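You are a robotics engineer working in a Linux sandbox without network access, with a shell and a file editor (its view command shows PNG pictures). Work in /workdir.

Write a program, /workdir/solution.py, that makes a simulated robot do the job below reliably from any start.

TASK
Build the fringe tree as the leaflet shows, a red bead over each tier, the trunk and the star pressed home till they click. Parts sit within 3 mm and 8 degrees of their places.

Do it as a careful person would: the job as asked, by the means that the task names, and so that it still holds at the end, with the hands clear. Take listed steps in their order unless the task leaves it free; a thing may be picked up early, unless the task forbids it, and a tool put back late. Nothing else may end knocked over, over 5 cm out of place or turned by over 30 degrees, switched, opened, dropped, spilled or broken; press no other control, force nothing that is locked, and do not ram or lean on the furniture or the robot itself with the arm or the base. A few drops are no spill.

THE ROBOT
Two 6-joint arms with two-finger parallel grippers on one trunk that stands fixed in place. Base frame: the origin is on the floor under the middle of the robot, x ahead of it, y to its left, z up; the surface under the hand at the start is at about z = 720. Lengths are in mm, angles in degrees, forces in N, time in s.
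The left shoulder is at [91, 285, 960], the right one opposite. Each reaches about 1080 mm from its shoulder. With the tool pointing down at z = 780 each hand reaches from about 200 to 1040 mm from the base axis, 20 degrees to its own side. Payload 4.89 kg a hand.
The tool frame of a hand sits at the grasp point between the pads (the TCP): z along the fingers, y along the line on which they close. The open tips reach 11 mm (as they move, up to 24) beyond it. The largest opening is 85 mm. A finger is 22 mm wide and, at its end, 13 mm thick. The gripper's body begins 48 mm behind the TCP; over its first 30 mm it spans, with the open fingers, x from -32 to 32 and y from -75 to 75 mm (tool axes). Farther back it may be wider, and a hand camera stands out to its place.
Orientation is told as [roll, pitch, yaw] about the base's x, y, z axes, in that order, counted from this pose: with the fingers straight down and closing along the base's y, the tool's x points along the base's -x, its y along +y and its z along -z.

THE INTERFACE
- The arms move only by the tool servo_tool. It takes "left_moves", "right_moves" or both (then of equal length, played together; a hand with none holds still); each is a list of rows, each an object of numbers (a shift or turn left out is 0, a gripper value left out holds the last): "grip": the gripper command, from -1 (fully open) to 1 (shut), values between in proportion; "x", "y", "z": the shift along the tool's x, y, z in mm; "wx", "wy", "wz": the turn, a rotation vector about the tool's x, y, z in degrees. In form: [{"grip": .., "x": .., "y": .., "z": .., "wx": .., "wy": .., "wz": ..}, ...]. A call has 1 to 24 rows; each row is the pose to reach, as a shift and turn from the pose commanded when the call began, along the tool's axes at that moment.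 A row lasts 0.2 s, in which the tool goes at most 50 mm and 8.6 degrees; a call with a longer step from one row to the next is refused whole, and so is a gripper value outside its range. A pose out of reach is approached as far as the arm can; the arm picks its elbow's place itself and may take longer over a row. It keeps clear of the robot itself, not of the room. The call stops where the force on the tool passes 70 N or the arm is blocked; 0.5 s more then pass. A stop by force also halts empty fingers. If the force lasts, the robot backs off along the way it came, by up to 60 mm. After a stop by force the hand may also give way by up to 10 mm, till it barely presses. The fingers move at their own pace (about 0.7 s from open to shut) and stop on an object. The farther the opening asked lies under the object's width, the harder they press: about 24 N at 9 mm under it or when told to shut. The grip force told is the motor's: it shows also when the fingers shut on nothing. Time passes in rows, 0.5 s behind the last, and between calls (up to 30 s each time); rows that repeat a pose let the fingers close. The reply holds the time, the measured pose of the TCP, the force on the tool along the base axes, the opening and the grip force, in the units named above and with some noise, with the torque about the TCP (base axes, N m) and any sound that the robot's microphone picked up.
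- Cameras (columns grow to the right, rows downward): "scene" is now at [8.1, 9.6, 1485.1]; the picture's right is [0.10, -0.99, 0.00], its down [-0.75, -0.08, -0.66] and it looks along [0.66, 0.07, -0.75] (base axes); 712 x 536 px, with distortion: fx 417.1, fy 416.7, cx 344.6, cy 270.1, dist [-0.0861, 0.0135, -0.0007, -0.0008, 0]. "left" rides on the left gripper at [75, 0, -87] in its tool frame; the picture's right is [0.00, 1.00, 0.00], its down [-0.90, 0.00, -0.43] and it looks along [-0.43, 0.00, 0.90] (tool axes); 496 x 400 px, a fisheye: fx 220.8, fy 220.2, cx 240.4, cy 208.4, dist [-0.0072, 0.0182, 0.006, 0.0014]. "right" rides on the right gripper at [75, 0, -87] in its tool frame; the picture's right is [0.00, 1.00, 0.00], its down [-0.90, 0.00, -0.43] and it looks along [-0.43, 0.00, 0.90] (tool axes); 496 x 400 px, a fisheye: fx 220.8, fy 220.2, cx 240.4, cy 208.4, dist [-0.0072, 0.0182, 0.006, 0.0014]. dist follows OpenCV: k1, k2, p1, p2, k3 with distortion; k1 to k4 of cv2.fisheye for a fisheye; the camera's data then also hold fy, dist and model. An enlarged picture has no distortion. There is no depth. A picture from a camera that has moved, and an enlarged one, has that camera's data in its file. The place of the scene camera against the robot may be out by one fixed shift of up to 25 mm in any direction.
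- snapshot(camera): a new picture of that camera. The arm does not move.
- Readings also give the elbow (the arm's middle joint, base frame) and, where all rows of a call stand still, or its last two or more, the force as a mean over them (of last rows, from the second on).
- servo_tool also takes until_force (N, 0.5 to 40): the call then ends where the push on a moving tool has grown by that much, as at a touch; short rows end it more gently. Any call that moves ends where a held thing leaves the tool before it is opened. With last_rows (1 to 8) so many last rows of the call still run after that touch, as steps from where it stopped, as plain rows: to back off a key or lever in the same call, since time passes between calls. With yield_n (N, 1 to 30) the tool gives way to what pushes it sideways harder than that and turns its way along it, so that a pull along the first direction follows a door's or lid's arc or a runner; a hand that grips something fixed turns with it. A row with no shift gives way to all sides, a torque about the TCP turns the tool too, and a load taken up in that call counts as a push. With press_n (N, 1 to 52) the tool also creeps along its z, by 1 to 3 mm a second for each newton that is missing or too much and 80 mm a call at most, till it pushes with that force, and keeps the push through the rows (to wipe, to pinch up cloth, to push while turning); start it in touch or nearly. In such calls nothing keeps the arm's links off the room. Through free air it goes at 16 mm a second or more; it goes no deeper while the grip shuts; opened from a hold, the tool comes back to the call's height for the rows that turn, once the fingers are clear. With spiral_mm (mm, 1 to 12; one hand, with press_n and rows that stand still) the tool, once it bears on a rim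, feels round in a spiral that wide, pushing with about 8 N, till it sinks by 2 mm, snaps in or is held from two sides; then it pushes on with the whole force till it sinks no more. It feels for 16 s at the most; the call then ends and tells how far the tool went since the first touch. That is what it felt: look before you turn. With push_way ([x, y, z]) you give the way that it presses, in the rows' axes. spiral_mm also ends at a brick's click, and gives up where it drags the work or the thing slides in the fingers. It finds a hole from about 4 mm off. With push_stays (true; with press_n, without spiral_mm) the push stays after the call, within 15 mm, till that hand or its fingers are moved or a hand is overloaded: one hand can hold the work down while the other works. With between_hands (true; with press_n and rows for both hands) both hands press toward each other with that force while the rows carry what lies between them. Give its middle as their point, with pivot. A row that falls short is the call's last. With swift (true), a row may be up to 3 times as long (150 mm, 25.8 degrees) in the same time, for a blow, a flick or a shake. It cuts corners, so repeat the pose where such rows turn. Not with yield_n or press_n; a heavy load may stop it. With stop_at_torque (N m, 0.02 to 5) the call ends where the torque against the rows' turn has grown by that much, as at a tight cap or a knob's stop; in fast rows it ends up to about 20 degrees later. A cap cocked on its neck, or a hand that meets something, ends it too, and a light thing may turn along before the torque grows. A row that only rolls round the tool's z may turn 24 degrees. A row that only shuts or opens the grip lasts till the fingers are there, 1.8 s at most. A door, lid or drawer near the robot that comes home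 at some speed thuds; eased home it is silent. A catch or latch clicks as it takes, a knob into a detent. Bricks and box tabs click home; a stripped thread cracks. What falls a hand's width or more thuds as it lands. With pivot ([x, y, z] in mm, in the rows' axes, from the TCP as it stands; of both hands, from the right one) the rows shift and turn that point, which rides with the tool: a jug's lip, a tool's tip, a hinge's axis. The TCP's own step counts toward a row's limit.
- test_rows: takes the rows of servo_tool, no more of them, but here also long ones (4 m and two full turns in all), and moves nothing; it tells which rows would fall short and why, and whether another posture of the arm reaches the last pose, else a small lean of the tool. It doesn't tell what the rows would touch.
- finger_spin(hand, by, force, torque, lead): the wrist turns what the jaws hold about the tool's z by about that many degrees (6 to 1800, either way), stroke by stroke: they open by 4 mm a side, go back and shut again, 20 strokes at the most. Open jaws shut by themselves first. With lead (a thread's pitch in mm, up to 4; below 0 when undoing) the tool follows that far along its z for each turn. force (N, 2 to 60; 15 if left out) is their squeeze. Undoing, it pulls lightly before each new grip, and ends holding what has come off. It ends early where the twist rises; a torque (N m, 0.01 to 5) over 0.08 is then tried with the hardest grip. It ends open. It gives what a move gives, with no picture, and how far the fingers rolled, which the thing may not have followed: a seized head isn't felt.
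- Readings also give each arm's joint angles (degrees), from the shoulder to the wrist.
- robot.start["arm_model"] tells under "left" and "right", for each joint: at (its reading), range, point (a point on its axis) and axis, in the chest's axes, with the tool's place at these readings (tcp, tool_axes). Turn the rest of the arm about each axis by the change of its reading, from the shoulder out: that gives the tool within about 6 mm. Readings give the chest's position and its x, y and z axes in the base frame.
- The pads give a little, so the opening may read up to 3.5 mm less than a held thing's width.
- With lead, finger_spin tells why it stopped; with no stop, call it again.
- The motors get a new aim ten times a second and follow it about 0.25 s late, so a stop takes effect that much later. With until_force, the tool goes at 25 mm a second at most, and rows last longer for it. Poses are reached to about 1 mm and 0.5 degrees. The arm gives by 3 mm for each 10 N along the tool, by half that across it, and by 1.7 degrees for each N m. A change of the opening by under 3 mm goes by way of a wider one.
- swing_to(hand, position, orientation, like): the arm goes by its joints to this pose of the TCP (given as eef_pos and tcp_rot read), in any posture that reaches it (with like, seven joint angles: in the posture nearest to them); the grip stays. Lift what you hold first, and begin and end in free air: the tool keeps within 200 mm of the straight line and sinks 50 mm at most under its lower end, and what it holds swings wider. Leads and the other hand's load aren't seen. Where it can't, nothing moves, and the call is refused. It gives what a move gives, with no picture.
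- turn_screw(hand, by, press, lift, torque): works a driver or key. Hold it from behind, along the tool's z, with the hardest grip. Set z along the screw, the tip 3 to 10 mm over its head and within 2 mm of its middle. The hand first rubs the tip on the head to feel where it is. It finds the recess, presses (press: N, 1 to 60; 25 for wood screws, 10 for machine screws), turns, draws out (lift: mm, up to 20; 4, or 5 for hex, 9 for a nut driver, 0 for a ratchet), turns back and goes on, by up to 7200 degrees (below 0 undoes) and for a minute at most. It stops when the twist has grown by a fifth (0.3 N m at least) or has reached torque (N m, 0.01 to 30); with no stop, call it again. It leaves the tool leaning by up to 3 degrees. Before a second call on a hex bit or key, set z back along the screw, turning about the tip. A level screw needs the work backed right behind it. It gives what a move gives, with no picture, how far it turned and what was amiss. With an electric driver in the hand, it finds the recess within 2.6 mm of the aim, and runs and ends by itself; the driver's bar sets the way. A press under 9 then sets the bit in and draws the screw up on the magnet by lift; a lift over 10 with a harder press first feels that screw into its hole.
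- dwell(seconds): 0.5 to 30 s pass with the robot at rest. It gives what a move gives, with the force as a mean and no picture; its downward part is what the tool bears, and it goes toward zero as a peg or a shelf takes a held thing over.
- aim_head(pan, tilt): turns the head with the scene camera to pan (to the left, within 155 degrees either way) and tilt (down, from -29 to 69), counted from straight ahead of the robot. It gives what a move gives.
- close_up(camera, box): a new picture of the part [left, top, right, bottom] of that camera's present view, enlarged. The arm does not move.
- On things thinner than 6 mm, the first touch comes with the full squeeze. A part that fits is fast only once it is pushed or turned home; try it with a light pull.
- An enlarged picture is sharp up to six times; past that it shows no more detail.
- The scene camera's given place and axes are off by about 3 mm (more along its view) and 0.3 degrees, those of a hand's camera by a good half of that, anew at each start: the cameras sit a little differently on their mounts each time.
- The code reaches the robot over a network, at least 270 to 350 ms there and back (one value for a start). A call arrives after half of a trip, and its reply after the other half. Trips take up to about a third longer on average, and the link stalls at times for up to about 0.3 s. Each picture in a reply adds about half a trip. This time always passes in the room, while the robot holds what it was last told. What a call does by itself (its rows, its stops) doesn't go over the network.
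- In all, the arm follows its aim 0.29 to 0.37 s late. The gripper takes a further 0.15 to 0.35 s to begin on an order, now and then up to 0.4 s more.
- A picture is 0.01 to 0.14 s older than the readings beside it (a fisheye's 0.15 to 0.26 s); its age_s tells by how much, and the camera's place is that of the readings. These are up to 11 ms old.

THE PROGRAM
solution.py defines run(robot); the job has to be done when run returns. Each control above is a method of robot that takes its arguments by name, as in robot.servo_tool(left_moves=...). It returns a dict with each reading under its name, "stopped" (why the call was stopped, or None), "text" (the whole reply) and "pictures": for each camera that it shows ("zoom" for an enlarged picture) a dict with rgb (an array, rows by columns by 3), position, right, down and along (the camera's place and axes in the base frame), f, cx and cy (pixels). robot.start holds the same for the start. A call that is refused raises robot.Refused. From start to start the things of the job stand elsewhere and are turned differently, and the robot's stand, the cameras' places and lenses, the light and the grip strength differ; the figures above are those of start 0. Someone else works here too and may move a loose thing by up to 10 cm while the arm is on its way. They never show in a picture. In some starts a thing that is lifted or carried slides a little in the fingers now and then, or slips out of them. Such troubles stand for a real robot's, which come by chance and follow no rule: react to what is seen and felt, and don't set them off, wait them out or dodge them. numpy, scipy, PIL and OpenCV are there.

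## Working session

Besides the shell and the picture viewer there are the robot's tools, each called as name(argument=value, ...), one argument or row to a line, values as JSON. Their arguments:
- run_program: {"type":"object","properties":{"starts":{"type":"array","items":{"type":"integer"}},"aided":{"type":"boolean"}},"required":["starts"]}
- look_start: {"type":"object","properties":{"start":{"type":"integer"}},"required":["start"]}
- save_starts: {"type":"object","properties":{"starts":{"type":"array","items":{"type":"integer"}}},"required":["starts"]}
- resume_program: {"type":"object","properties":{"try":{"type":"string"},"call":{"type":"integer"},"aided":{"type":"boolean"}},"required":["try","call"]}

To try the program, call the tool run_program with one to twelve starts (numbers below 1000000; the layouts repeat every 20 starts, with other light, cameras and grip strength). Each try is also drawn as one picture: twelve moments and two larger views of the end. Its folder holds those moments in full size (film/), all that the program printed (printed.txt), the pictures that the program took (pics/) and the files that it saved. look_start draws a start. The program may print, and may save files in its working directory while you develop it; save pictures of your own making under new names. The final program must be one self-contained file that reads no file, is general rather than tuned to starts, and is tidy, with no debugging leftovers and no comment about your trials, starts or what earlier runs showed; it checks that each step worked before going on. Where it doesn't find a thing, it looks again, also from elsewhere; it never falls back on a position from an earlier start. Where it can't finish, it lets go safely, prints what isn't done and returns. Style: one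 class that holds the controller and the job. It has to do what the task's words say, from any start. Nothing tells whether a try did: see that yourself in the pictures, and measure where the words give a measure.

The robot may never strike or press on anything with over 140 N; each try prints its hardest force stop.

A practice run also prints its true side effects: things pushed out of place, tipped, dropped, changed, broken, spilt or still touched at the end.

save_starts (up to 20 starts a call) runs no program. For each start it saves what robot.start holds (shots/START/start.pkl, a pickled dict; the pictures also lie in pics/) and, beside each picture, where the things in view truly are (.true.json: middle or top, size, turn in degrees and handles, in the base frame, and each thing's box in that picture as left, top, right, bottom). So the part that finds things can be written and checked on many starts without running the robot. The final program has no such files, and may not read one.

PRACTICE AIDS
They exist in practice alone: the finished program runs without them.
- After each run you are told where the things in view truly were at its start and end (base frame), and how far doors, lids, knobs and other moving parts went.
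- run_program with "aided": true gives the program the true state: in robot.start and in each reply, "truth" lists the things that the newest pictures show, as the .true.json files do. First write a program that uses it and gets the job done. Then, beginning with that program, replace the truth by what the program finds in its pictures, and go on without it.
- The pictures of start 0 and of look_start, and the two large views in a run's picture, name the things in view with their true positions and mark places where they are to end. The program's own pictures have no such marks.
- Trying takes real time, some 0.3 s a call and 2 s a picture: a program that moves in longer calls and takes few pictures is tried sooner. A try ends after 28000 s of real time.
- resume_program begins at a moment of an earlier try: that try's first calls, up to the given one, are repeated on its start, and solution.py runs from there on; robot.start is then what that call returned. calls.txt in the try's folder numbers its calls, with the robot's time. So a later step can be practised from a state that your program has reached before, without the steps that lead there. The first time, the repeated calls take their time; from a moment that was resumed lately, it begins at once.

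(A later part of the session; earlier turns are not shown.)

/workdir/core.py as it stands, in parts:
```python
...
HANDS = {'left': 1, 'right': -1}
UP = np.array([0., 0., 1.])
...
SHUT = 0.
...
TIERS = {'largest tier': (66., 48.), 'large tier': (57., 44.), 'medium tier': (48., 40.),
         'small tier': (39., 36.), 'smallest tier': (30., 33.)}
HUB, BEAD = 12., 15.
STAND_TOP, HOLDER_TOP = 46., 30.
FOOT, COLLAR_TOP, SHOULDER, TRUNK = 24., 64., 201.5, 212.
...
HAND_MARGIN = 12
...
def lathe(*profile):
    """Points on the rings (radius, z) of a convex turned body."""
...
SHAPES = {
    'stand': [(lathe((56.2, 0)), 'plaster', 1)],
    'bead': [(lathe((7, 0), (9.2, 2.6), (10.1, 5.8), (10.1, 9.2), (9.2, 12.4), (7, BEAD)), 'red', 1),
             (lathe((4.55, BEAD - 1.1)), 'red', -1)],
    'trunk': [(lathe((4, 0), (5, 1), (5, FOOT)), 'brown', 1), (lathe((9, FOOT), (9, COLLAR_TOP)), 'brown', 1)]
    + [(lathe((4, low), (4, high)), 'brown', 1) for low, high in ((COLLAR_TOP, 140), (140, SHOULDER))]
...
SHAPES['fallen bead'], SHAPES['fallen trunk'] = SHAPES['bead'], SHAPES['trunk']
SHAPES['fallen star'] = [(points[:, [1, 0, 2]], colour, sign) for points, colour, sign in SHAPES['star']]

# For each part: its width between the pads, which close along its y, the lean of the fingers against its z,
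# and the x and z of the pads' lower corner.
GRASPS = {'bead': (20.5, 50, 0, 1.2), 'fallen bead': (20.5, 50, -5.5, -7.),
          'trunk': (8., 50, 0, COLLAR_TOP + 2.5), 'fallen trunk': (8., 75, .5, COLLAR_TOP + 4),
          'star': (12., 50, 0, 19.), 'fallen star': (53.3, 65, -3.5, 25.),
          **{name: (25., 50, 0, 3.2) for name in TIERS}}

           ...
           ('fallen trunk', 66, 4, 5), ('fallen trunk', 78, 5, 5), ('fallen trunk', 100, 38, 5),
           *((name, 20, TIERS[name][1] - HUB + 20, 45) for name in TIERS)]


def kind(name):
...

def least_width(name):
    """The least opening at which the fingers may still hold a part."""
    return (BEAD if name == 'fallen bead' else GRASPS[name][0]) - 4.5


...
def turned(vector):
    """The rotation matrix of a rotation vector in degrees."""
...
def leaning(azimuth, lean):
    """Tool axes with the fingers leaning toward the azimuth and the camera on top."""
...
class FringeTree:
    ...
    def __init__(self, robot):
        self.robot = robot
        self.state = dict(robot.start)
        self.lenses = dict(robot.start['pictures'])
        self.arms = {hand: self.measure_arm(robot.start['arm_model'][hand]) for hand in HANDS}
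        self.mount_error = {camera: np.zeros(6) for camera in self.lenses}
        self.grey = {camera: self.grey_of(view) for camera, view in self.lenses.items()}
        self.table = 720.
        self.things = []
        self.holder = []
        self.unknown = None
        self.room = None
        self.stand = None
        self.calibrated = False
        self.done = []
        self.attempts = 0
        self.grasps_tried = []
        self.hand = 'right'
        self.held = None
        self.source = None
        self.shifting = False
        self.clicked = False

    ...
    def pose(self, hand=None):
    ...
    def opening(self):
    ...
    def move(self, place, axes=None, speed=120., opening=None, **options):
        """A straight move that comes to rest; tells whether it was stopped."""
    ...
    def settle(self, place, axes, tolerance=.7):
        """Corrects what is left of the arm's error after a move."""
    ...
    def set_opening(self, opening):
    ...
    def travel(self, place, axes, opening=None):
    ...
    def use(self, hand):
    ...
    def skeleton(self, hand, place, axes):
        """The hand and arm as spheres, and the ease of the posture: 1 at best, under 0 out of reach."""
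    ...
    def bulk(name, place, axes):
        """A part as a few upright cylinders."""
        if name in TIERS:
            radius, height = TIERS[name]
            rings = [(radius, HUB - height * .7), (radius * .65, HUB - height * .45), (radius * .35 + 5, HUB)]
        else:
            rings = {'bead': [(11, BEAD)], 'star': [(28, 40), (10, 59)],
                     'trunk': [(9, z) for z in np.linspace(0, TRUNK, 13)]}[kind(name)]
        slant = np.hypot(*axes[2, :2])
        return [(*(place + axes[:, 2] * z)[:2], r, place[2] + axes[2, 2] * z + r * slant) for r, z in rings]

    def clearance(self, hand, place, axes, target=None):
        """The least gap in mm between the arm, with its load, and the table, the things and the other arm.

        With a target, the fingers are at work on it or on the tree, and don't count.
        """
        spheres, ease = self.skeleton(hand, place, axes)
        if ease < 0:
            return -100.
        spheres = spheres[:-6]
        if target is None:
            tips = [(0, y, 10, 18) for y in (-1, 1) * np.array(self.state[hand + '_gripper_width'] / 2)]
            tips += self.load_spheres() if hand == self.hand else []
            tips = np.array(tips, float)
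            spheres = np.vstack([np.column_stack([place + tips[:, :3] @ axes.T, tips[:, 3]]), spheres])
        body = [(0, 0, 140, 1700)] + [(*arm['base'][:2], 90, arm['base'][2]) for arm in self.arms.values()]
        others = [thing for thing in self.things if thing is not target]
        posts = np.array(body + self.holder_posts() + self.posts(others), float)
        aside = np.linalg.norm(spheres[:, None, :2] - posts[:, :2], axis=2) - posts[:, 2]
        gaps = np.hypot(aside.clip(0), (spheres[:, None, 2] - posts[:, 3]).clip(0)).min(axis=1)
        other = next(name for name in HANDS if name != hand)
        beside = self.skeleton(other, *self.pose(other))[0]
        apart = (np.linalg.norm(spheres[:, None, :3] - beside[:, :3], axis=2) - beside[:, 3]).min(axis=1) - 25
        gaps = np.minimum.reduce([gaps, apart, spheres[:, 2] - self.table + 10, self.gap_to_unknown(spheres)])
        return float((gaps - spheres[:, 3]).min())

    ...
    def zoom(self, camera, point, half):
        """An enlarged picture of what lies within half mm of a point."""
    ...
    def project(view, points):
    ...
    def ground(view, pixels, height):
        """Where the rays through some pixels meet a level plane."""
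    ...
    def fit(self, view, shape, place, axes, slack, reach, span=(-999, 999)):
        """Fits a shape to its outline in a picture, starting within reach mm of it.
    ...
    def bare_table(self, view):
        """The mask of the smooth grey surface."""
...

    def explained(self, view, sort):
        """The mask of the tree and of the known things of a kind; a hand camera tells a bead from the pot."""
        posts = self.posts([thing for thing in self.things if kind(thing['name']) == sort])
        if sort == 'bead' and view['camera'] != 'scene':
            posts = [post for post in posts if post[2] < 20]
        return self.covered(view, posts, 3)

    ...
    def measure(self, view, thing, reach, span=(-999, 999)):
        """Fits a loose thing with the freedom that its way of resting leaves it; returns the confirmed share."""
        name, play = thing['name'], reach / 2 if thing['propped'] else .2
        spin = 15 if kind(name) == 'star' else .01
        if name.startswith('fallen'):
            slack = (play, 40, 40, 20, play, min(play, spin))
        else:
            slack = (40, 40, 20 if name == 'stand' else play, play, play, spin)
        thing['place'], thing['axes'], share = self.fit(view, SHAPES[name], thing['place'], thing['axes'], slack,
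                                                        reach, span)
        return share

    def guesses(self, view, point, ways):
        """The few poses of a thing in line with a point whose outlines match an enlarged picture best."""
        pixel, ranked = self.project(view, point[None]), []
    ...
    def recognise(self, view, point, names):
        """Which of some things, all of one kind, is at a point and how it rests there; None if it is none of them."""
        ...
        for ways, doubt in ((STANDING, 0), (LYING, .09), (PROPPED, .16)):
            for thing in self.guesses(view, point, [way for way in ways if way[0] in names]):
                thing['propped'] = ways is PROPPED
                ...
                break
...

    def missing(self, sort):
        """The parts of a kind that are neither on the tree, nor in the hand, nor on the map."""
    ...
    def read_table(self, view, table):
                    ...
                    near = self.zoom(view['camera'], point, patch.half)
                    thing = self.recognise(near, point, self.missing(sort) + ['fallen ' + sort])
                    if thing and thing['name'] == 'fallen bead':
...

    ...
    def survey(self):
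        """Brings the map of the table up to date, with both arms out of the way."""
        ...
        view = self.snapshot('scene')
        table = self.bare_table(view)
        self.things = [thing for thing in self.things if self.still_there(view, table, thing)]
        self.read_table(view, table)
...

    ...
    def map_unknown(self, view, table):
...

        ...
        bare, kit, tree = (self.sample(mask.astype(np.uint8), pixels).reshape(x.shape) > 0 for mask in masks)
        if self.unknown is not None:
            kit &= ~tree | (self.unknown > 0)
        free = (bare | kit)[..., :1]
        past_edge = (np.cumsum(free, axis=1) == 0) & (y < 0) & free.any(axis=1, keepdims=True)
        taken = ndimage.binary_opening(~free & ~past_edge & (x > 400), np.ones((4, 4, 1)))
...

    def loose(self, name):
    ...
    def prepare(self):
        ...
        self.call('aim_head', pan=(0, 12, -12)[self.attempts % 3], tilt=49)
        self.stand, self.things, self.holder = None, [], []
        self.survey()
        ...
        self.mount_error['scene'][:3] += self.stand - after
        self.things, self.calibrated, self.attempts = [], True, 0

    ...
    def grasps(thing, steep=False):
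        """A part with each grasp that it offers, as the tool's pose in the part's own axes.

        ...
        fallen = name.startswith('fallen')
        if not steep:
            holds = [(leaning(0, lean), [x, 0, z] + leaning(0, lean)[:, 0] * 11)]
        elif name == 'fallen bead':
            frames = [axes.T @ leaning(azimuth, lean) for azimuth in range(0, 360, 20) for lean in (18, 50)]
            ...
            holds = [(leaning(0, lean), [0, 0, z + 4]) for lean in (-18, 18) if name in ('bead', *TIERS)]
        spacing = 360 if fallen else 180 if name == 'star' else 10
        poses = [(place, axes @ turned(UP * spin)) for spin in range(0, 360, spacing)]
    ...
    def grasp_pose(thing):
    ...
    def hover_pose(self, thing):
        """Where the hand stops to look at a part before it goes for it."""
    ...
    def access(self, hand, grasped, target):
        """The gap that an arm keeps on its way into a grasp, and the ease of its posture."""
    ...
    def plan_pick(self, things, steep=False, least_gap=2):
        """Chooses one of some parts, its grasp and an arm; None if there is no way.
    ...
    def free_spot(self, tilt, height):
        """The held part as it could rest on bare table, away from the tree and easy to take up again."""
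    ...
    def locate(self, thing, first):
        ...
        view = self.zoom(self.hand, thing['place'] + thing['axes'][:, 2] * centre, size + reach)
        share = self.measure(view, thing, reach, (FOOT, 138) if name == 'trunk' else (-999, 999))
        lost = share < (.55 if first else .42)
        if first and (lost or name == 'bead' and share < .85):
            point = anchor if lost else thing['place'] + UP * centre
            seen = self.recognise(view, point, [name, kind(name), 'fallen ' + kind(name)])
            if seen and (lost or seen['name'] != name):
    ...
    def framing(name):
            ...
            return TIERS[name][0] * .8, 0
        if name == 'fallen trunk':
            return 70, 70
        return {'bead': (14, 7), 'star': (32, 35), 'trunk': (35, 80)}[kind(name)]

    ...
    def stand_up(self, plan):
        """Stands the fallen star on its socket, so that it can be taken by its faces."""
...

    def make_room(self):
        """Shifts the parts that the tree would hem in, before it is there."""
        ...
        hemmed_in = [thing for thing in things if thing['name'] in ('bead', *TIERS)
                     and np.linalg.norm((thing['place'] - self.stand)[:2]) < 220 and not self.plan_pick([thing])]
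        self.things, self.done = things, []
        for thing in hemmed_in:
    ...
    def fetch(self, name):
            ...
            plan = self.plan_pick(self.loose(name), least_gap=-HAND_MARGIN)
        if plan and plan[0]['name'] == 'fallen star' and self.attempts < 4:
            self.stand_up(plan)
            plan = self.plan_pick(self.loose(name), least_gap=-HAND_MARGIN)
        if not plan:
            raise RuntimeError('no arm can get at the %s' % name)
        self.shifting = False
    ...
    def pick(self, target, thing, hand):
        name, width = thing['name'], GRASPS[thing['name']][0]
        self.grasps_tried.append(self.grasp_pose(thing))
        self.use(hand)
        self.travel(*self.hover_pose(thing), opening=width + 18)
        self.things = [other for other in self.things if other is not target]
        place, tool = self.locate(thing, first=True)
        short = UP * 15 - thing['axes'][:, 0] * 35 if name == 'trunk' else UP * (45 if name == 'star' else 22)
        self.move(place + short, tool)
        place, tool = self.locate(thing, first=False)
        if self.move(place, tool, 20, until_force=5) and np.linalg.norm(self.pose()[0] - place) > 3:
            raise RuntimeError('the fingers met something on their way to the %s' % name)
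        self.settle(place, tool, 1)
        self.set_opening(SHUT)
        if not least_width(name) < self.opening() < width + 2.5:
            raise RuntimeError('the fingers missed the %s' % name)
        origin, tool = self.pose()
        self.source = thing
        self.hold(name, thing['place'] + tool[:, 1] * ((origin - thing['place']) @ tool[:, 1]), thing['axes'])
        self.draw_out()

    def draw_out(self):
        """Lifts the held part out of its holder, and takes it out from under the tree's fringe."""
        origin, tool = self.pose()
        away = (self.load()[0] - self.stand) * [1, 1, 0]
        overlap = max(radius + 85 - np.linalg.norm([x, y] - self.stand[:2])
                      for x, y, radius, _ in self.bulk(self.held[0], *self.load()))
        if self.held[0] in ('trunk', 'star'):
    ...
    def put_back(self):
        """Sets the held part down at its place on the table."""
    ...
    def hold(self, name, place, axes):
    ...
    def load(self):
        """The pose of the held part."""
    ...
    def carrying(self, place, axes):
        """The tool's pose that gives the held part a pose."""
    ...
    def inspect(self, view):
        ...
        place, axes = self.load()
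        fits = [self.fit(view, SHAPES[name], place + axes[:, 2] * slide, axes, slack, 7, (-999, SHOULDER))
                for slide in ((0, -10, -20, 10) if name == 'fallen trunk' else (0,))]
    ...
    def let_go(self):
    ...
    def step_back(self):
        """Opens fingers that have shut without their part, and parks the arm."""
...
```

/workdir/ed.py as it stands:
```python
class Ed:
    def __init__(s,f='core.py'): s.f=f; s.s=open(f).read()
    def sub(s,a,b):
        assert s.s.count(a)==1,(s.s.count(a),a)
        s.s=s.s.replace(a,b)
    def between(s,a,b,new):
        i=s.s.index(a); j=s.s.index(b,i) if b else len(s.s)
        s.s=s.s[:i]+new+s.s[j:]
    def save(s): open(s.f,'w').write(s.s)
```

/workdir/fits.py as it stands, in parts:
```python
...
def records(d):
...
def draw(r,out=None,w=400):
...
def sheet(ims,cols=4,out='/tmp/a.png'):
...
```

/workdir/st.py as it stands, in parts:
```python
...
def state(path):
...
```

View /workdir/m1.png

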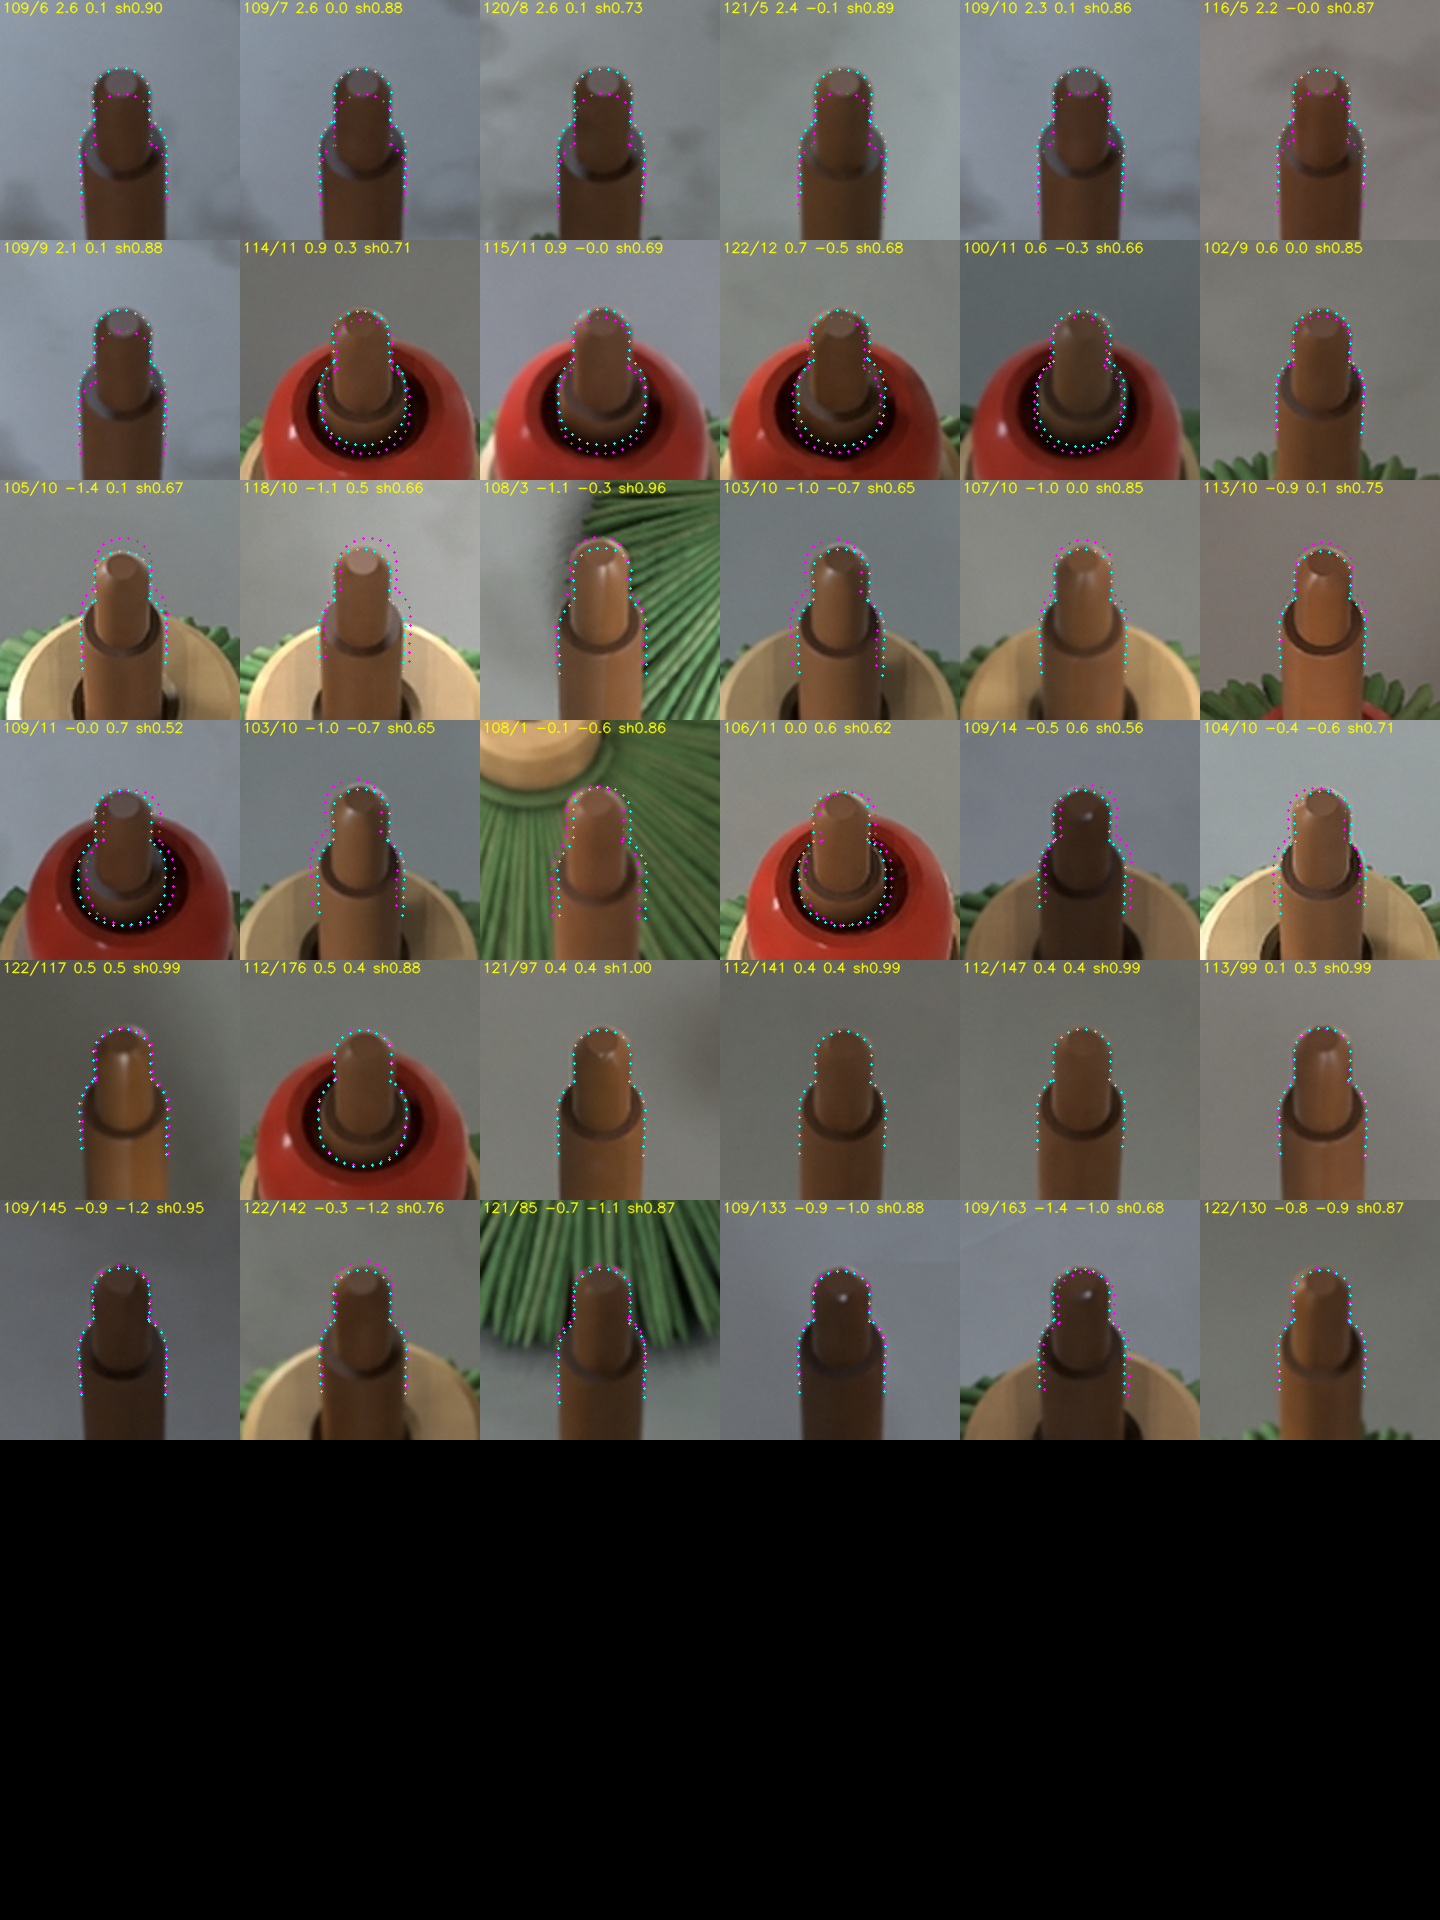

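```bash
cd /workdir && cp core.py core_v8.py && cat > e3.py <<'E'
from ed import Ed
e=Ed()
# --- map
e.sub('''        self.unknown = None
        self.room = None
''','''        self.free = True
        self.unknown = None
        self.room = None
''')
e.sub('''        table = self.bare_table(view)
        self.things = [thing for thing in self.things if self.still_there''','''        table = self.bare_table(view) & ~self.upper_arms(view)
        self.things = [thing for thing in self.things if self.still_there''')
e.sub('''    def explained(self, view, sort):''','''    def upper_arms(self, view):
        """The mask of the robot's upper arms, which are as grey as the table."""
        mask = np.zeros(view['rgb'].shape[:2], np.uint8)
        for hand in HANDS:
            points = self.skeleton(hand, *self.pose(hand))[0][-5:, None, :3] + lathe((50, 0))
            cv2.fillConvexPoly(mask, cv2.convexHull(self.project(view, np.vstack(points)).astype(np.int32)), 1)
        return mask > 0

    def explained(self, view, sort):''')
e.sub('''        if self.unknown is not None:
            kit &= ~tree | (self.unknown > 0)
        free = (bare | kit)[..., :1]
''','''        free = self.free = (bare | kit & (~tree | self.free))[..., :1]
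''')
e.sub("self.stand, self.things, self.holder = None, [], []","self.stand, self.things, self.holder, self.free = None, [], [], True")
e.sub("self.things, self.calibrated, self.attempts = [], True, 0","self.things, self.free, self.calibrated, self.attempts = [], True, True, 0")
e.sub('''                     and np.linalg.norm((thing['place'] - self.stand)[:2]) < 220 and not self.plan_pick([thing])]''',
'''                     and np.linalg.norm((thing['place'] - self.stand)[:2]) < 220
                     and not self.plan_pick([thing], least_gap=8)]''')
# --- in-hand search
e.sub("axes, slack, 7, (-999, SHOULDER))","axes, slack, 12, (-999, SHOULDER))")
# --- upturned tiers
e.sub('''HUB, BEAD = 12., 15.''','''UPTURNED = {'fallen ' + name: size for name, size in TIERS.items()}
HUB, BEAD = 12., 15.''')
e.sub('''SHAPES['fallen star'] = [(points[:, [1, 0, 2]], colour, sign) for points, colour, sign in SHAPES['star']]
''','''SHAPES['fallen star'] = [(points[:, [1, 0, 2]], colour, sign) for points, colour, sign in SHAPES['star']]
SHAPES.update({'fallen ' + name: [(lathe((10, -1)), 'tan', 1), *SHAPES[name][::-1]] for name in TIERS})
''')
e.sub('''# and the x and z of the pads' lower corner.''','''# and the x and z of the pads' lower corner. An upturned tier is pinched at its rim, along the fringe.''')
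e.sub('''          **{name: (25., 50, 0, 3.2) for name in TIERS}}''','''          **{name: (25., 50, 0, 3.2) for name in TIERS},
          **{name: (5., 90 + np.degrees(np.arctan2(height - HUB - 1, radius - 15)), -radius, HUB - height + 1)
             for name, (radius, height) in UPTURNED.items()}}''')
e.sub('''           *((name, 20, TIERS[name][1] - HUB + 20, 45) for name in TIERS)]
''','''           *((name, 20, TIERS[name][1] - HUB + 20, 45) for name in TIERS),
           *((name, tilt, HUB + 3, spacing) for name in UPTURNED
             for tilt, spacing in ((180, 360), (155, 45), (140, 30), (122, 20)))]
''')
e.sub('''def least_width(name):''','''def upright(name):
    return name.removeprefix('fallen ')


def other_than(hand):
    return next(name for name in HANDS if name != hand)


def least_width(name):''')
e.sub('''        if name in TIERS:
            radius, height = TIERS[name]
            rings =''','''        if kind(name) == 'tier':
            radius, height = TIERS[upright(name)]
            rings =''')
e.sub('''        other = next(name for name in HANDS if name != hand)
        beside = self.skeleton(other, *self.pose(other))[0]
''','''        beside = self.skeleton(other_than(hand), *self.pose(other_than(hand)))[0]
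''')
e.sub('''        if name in TIERS:
            radius, height = TIERS[name]
            points =''','''        if kind(name) == 'tier':
            radius, height = TIERS[upright(name)]
            points =''')
e.sub('''        if name.startswith('fallen'):
            slack = (play, 40, 40, 20, play, min(play, spin))
''','''        if name in UPTURNED:
            slack = (20, 20, 20, 15, 15, spin)
        elif name.startswith('fallen'):
            slack = (play, 40, 40, 20, play, min(play, spin))
''')
e.sub('''                                                        reach, span)
        return share
''','''                                                        reach, span)
        if name in UPTURNED:
            thing['place'] = self.ground(view, self.project(view, thing['place'][None]), self.table + HUB + 3)[0]
        return share
''')
e.sub('''                    thing = self.recognise(near, point, self.missing(sort) + ['fallen ' + sort])''','''                    thing = self.recognise(near, point, self.missing(sort))''')
e.sub("[way for way in ways if way[0] in names]","[way for way in ways if upright(way[0]) in names]")
e.sub("seen = self.recognise(view, point, [name, kind(name), 'fallen ' + kind(name)])","seen = self.recognise(view, point, [upright(name)])")
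e.sub('''        if not steep:
            holds = [(leaning(0, lean), [x, 0, z] + leaning(0, lean)[:, 0] * 11)]
''','''        if name in UPTURNED:
            frames = [] if steep else [leaning(0, lean) @ turned(UP * roll) for roll in (-90, 90)]
            holds = [(frame, [x, 0, z] + frame[:, 2] * 14) for frame in frames]
        elif not steep:
            holds = [(leaning(0, lean), [x, 0, z] + leaning(0, lean)[:, 0] * 11)]
''')
e.sub("spacing = 360 if fallen else 180 if name == 'star' else 10","spacing = 180 if name == 'star' else 360 if fallen and name not in UPTURNED else 10")
e.sub('''        share = self.measure(view, thing, reach, (FOOT, 138) if name == 'trunk' else (-999, 999))
''','''        span = (FOOT, 138) if name == 'trunk' else (-999, -3 if name in UPTURNED else 999)
        share = self.measure(view, thing, reach, span)
''')
e.sub('''        if name == 'fallen trunk':
            return 70, 70
''','''        if name in UPTURNED:
            return UPTURNED[name][0] + 10, -20
        if name == 'fallen trunk':
            return 70, 70
''')
e.sub('''    def make_room(self):''','''    def turn_over(self, plan):
        """Lifts an upturned tier by its fringe, passes it to the other hand and stands it up."""
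        self.shifting = True
        self.pick(*plan)
        name, giver, pinch = upright(self.held[0]), self.hand, self.held
        self.travel(*self.carrying(*self.meeting_place()))
        self.hand, self.held = other_than(giver), None
        try:
            self.take_hub(name, *pinch[1:])
        finally:
            if not self.held:
                self.step_back()
            taken, self.hand, self.held = self.held, giver, pinch
        self.let_go()
        self.hand, self.held = other_than(giver), taken
        self.move(self.pose()[0] + self.load()[1][:, 2] * 50)
        self.hand, self.held = giver, None
        self.use(other_than(giver))
        self.held = taken
        self.source = self.free_spot(0, TIERS[name][1] - HUB)
        self.put_back()
        self.survey()

    def meeting_place(self):
        """A pose in the air for the pinched tier, its hub toward the other hand, that both arms reach at ease."""
        options = []
        for x, y, z, turn in itertools.product((450, 550, 650), (-150, 0, 150), (180, 330), (-45, -20, 0, 20, 45)):
            place = np.array([x, y, self.table + z])
            axes = turned(UP * (turn - 90 * HANDS[self.hand])) @ turned([0, 90, 0])
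            hub = self.grasp_pose(self.grasps({'name': upright(self.held[0]), 'place': place, 'axes': axes})[0])
            poses = [(self.hand, *self.carrying(place, axes)), (other_than(self.hand), *hub),
                     (other_than(self.hand), hub[0] + axes[:, 2] * 70, hub[1])]
            score = min(min(self.clearance(*pose), 60) + 20 * self.skeleton(*pose)[1] for pose in poses)
            options.append((score - .02 * z - .1 * abs(turn), place, axes))
        return max(options, key=lambda option: option[0])[1:]

    def take_hub(self, name, place, axes):
        """Grasps the hub of a tier that has about this pose in the other hand, whose pads hold its fringe flat."""
        origin, tool = self.pose(other_than(self.hand))
        shape = [(place + points @ axes.T, colour, sign) for points, colour, sign in SHAPES[name]]
        for back, reach in ((70, 15), (25, 6), (2, None)):
            thing = self.grasps({'name': name, 'place': origin + tool @ place, 'axes': tool @ axes})[0]
            grasp = self.grasp_pose(thing)[0] + thing['axes'][:, 2] * back, self.grasp_pose(thing)[1]
            if back > 50:
                self.travel(*grasp, opening=GRASPS[name][0] + 18)
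            else:
                self.move(*grasp, 25, until_force=4)
            if reach:
                view = self.zoom(self.hand, thing['place'], TIERS[name][0] + reach)
                origin, tool, share = self.fit(view, shape, origin, tool, (6, 1, 6, 3, 8, 3), reach)
                if share < .4:
                    raise RuntimeError('the %s is not seen in the other hand' % name)
        self.settle(*grasp, 1)
        self.close_on(thing)

    def make_room(self):''')
e.sub('''        if plan and plan[0]['name'] == 'fallen star' and self.attempts < 4:
            self.stand_up(plan)
            plan = self.plan_pick(self.loose(name), least_gap=-HAND_MARGIN)
        if not plan:
''','''        if plan and (plan[0]['name'] in UPTURNED or plan[0]['name'] == 'fallen star' and self.attempts < 4):
            (self.stand_up if name == 'star' else self.turn_over)(plan)
            plan = self.plan_pick(self.loose(name), least_gap=-HAND_MARGIN)
        if not plan or plan[0]['name'] in UPTURNED:
''')
e.sub('''        short = UP * 15 - thing['axes'][:, 0] * 35 if name == 'trunk' else UP * (45 if name == 'star' else 22)
        self.move(place + short, tool)
''','''        shorts = {'trunk': UP * 15 - thing['axes'][:, 0] * 35, 'star': UP * 45}
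        self.move(place + (tool[:, 2] * -35 if name in UPTURNED else shorts.get(name, UP * 22)), tool)
''')
e.sub('''        self.settle(place, tool, 1)
        self.set_opening(SHUT)
        if not least_width(name) < self.opening() < width + 2.5:
            raise RuntimeError('the fingers missed the %s' % name)
        origin, tool = self.pose()
        self.source = thing
        self.hold(name, thing['place'] + tool[:, 1] * ((origin - thing['place']) @ tool[:, 1]), thing['axes'])
        self.draw_out()
''','''        self.settle(place, tool, 1)
        self.close_on(thing)
        self.source = thing
        self.draw_out()

    def close_on(self, thing):
        """Shuts the fingers on a part, which centres it between them."""
        name = thing['name']
        self.set_opening(SHUT)
        if not least_width(name) < self.opening() < GRASPS[name][0] + 2.5:
            raise RuntimeError('the fingers missed the %s' % name)
        origin, tool = self.pose()
        aside = (origin - self.grasp_pose(thing)[0]) @ tool[:, 1]
        self.hold(name, thing['place'] + tool[:, 1] * aside, thing['axes'])
''')
e.sub('''        name, width = thing['name'], GRASPS[thing['name']][0]
        self.grasps_tried''','''        name = thing['name']
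        self.grasps_tried''')
e.sub("self.travel(*self.hover_pose(thing), opening=width + 18)","self.travel(*self.hover_pose(thing), opening=GRASPS[name][0] + 18)")
e.save()
E
python e3.py; awk 'length>120' core.py; cat > t_u.py <<'E'
from st import *
import fits,time
from t_r import pic
j=state('runs/029_start121/state_fetch_03_1.pkl'); j.free=True
R={r['n']:r for r in fits.records('runs/029_start121')}
ims=[]
for n in (103,114,131,146,155,108,119,128,141,151,164):
    r=R[n]; v=fits.view(r); h,w=v['rgb'].shape[:2]
    point=j.ground(v,[(w/2,h/2)],j.table+25)[0] if n in (108,119,128,141,151,164) else np.array({103:[505,110],114:[486,100],131:[501,99],146:[502,117],155:[507,113]}[n]+[745.])
    t0=time.time(); t=j.recognise(v,point,list(TIERS)[1:] if n in (108,119,128,141,151,164) else ['large tier'])
    print(n,t and (t['name'],(t['place']-t['axes'][:,2]*10).round(),t['axes'][:,2].round(2)),round(time.time()-t0,1))
    if t:
        sh=j.measure(v,dict(t),6); r=dict(r,name=t['name'],shape=None); ims.append(fits.draw(r,(t['place'],t['axes'],sh),300)); last=t
fits.sheet(ims,5,'m1.png')
j.things.append(last); p=j.plan_pick([last]); print(p[2],j.grasp_pose(p[1]),j.access(p[2],p[1],p[0]))
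# in-hand fits with the wider search
for d in glob.glob('runs/02[79]_start*'):
    for r in fits.records(d):
        if r['caller']=='inspect':
            a=list(r['args']); a[3]=12; p,ax,s=j.fit(fits.view(r),SHAPES[r['name']],*a)
            if np.linalg.norm(p-r['out'][0])>.3: print(d,r['n'],r['name'],(p-r['out'][0]).round(1),r['err'].round(1),round(r['out'][2],2),round(s,2))
E
python t_u.py
```

```text
103 ('fallen large tier', array([494., 100., 744.]), array([ 0.1 , -0.46, -0.88])) 6.1
114 ('fallen large tier', array([495., 100., 744.]), array([ 0.06, -0.57, -0.82])) 2.8
131 ('fallen large tier', array([493.,  99., 745.]), array([-0.05, -0.4 , -0.91])) 3.7
146 ('fallen large tier', array([494.,  97., 744.]), array([ 0.08, -0.47, -0.88])) 2.4
155 None 2.3
108 ('fallen small tier', array([827., 103., 744.]), array([ 0.58,  0.1 , -0.81])) 11.1
119 None 16.9
128 None 17.2
141 None 4.2
151 None 14.5
164 None 3.2Traceback (most recent call last):
  File "/workdir/t_u.py", line 15, in <module>
    j.things.append(last); p=j.plan_pick([last]); print(p[2],j.grasp_pose(p[1]),j.access(p[2],p[1],p[0]))
                                                        ~^^^
TypeError: 'NoneType' object is not subscriptable
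```

View /workdir/m1.png

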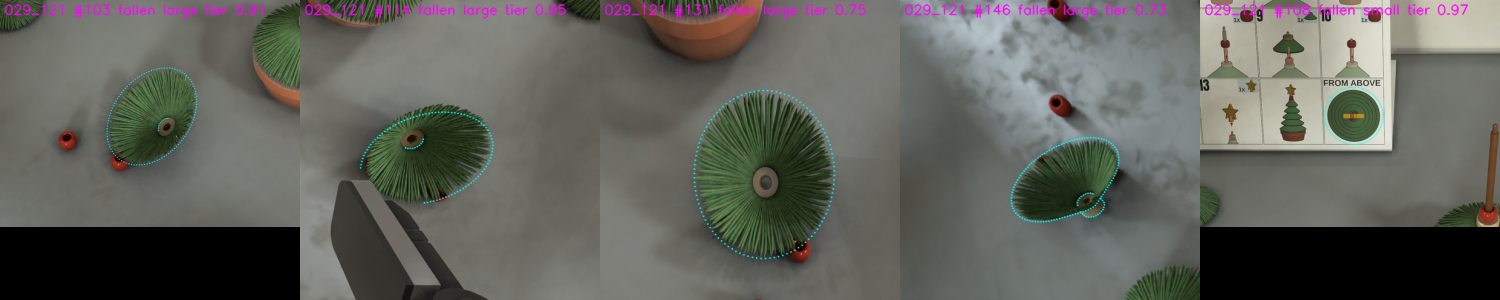

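```bash
cd /workdir && ls && wc -l core.py core_v8.py solution.py dev.py && ls runs | tail -30
```

```text
an.py
base.py
core.py
core_v1.py
core_v2.py
core_v3.py
core_v4.py
core_v5.py
core_v6.py
core_v7.py
core_v8.py
dev.py
drop.py
e1.py
e2.py
e3.py
ed.py
exp.py
fits.py
lg.sh
m1.png
m2.png
mont.py
pics
runs
seg.py
shots
solution.py
st.py
start0
stats.py
t12.py
t2.py
t3.py
t4.py
t5.py
t6.py
t_b.py
t_bead.py
t_h.py
t_mc.py
t_mc2.py
t_plan.py
t_r.py
t_rec.py
t_sits.py
t_st.py
t_survey.py
t_tip.py
t_tip2.py
t_tr.py
t_u.py
t_v.py
tips.pkl
tr.py
  1430 core.py
  1338 core_v8.py
  1336 solution.py
   167 dev.py
  4271 total
025_start77
026_start100
026_start101
026_start102
026_start103
026_start104
026_start105
026_start106
026_start107
026_start108
026_start109
026_start110
026_start111
027_start109
028_start109
028_start112
028_start113
028_start114
028_start115
028_start116
028_start117
028_start118
028_start119
028_start120
028_start121
028_start122
029_start112
029_start113
029_start121
029_start122
```

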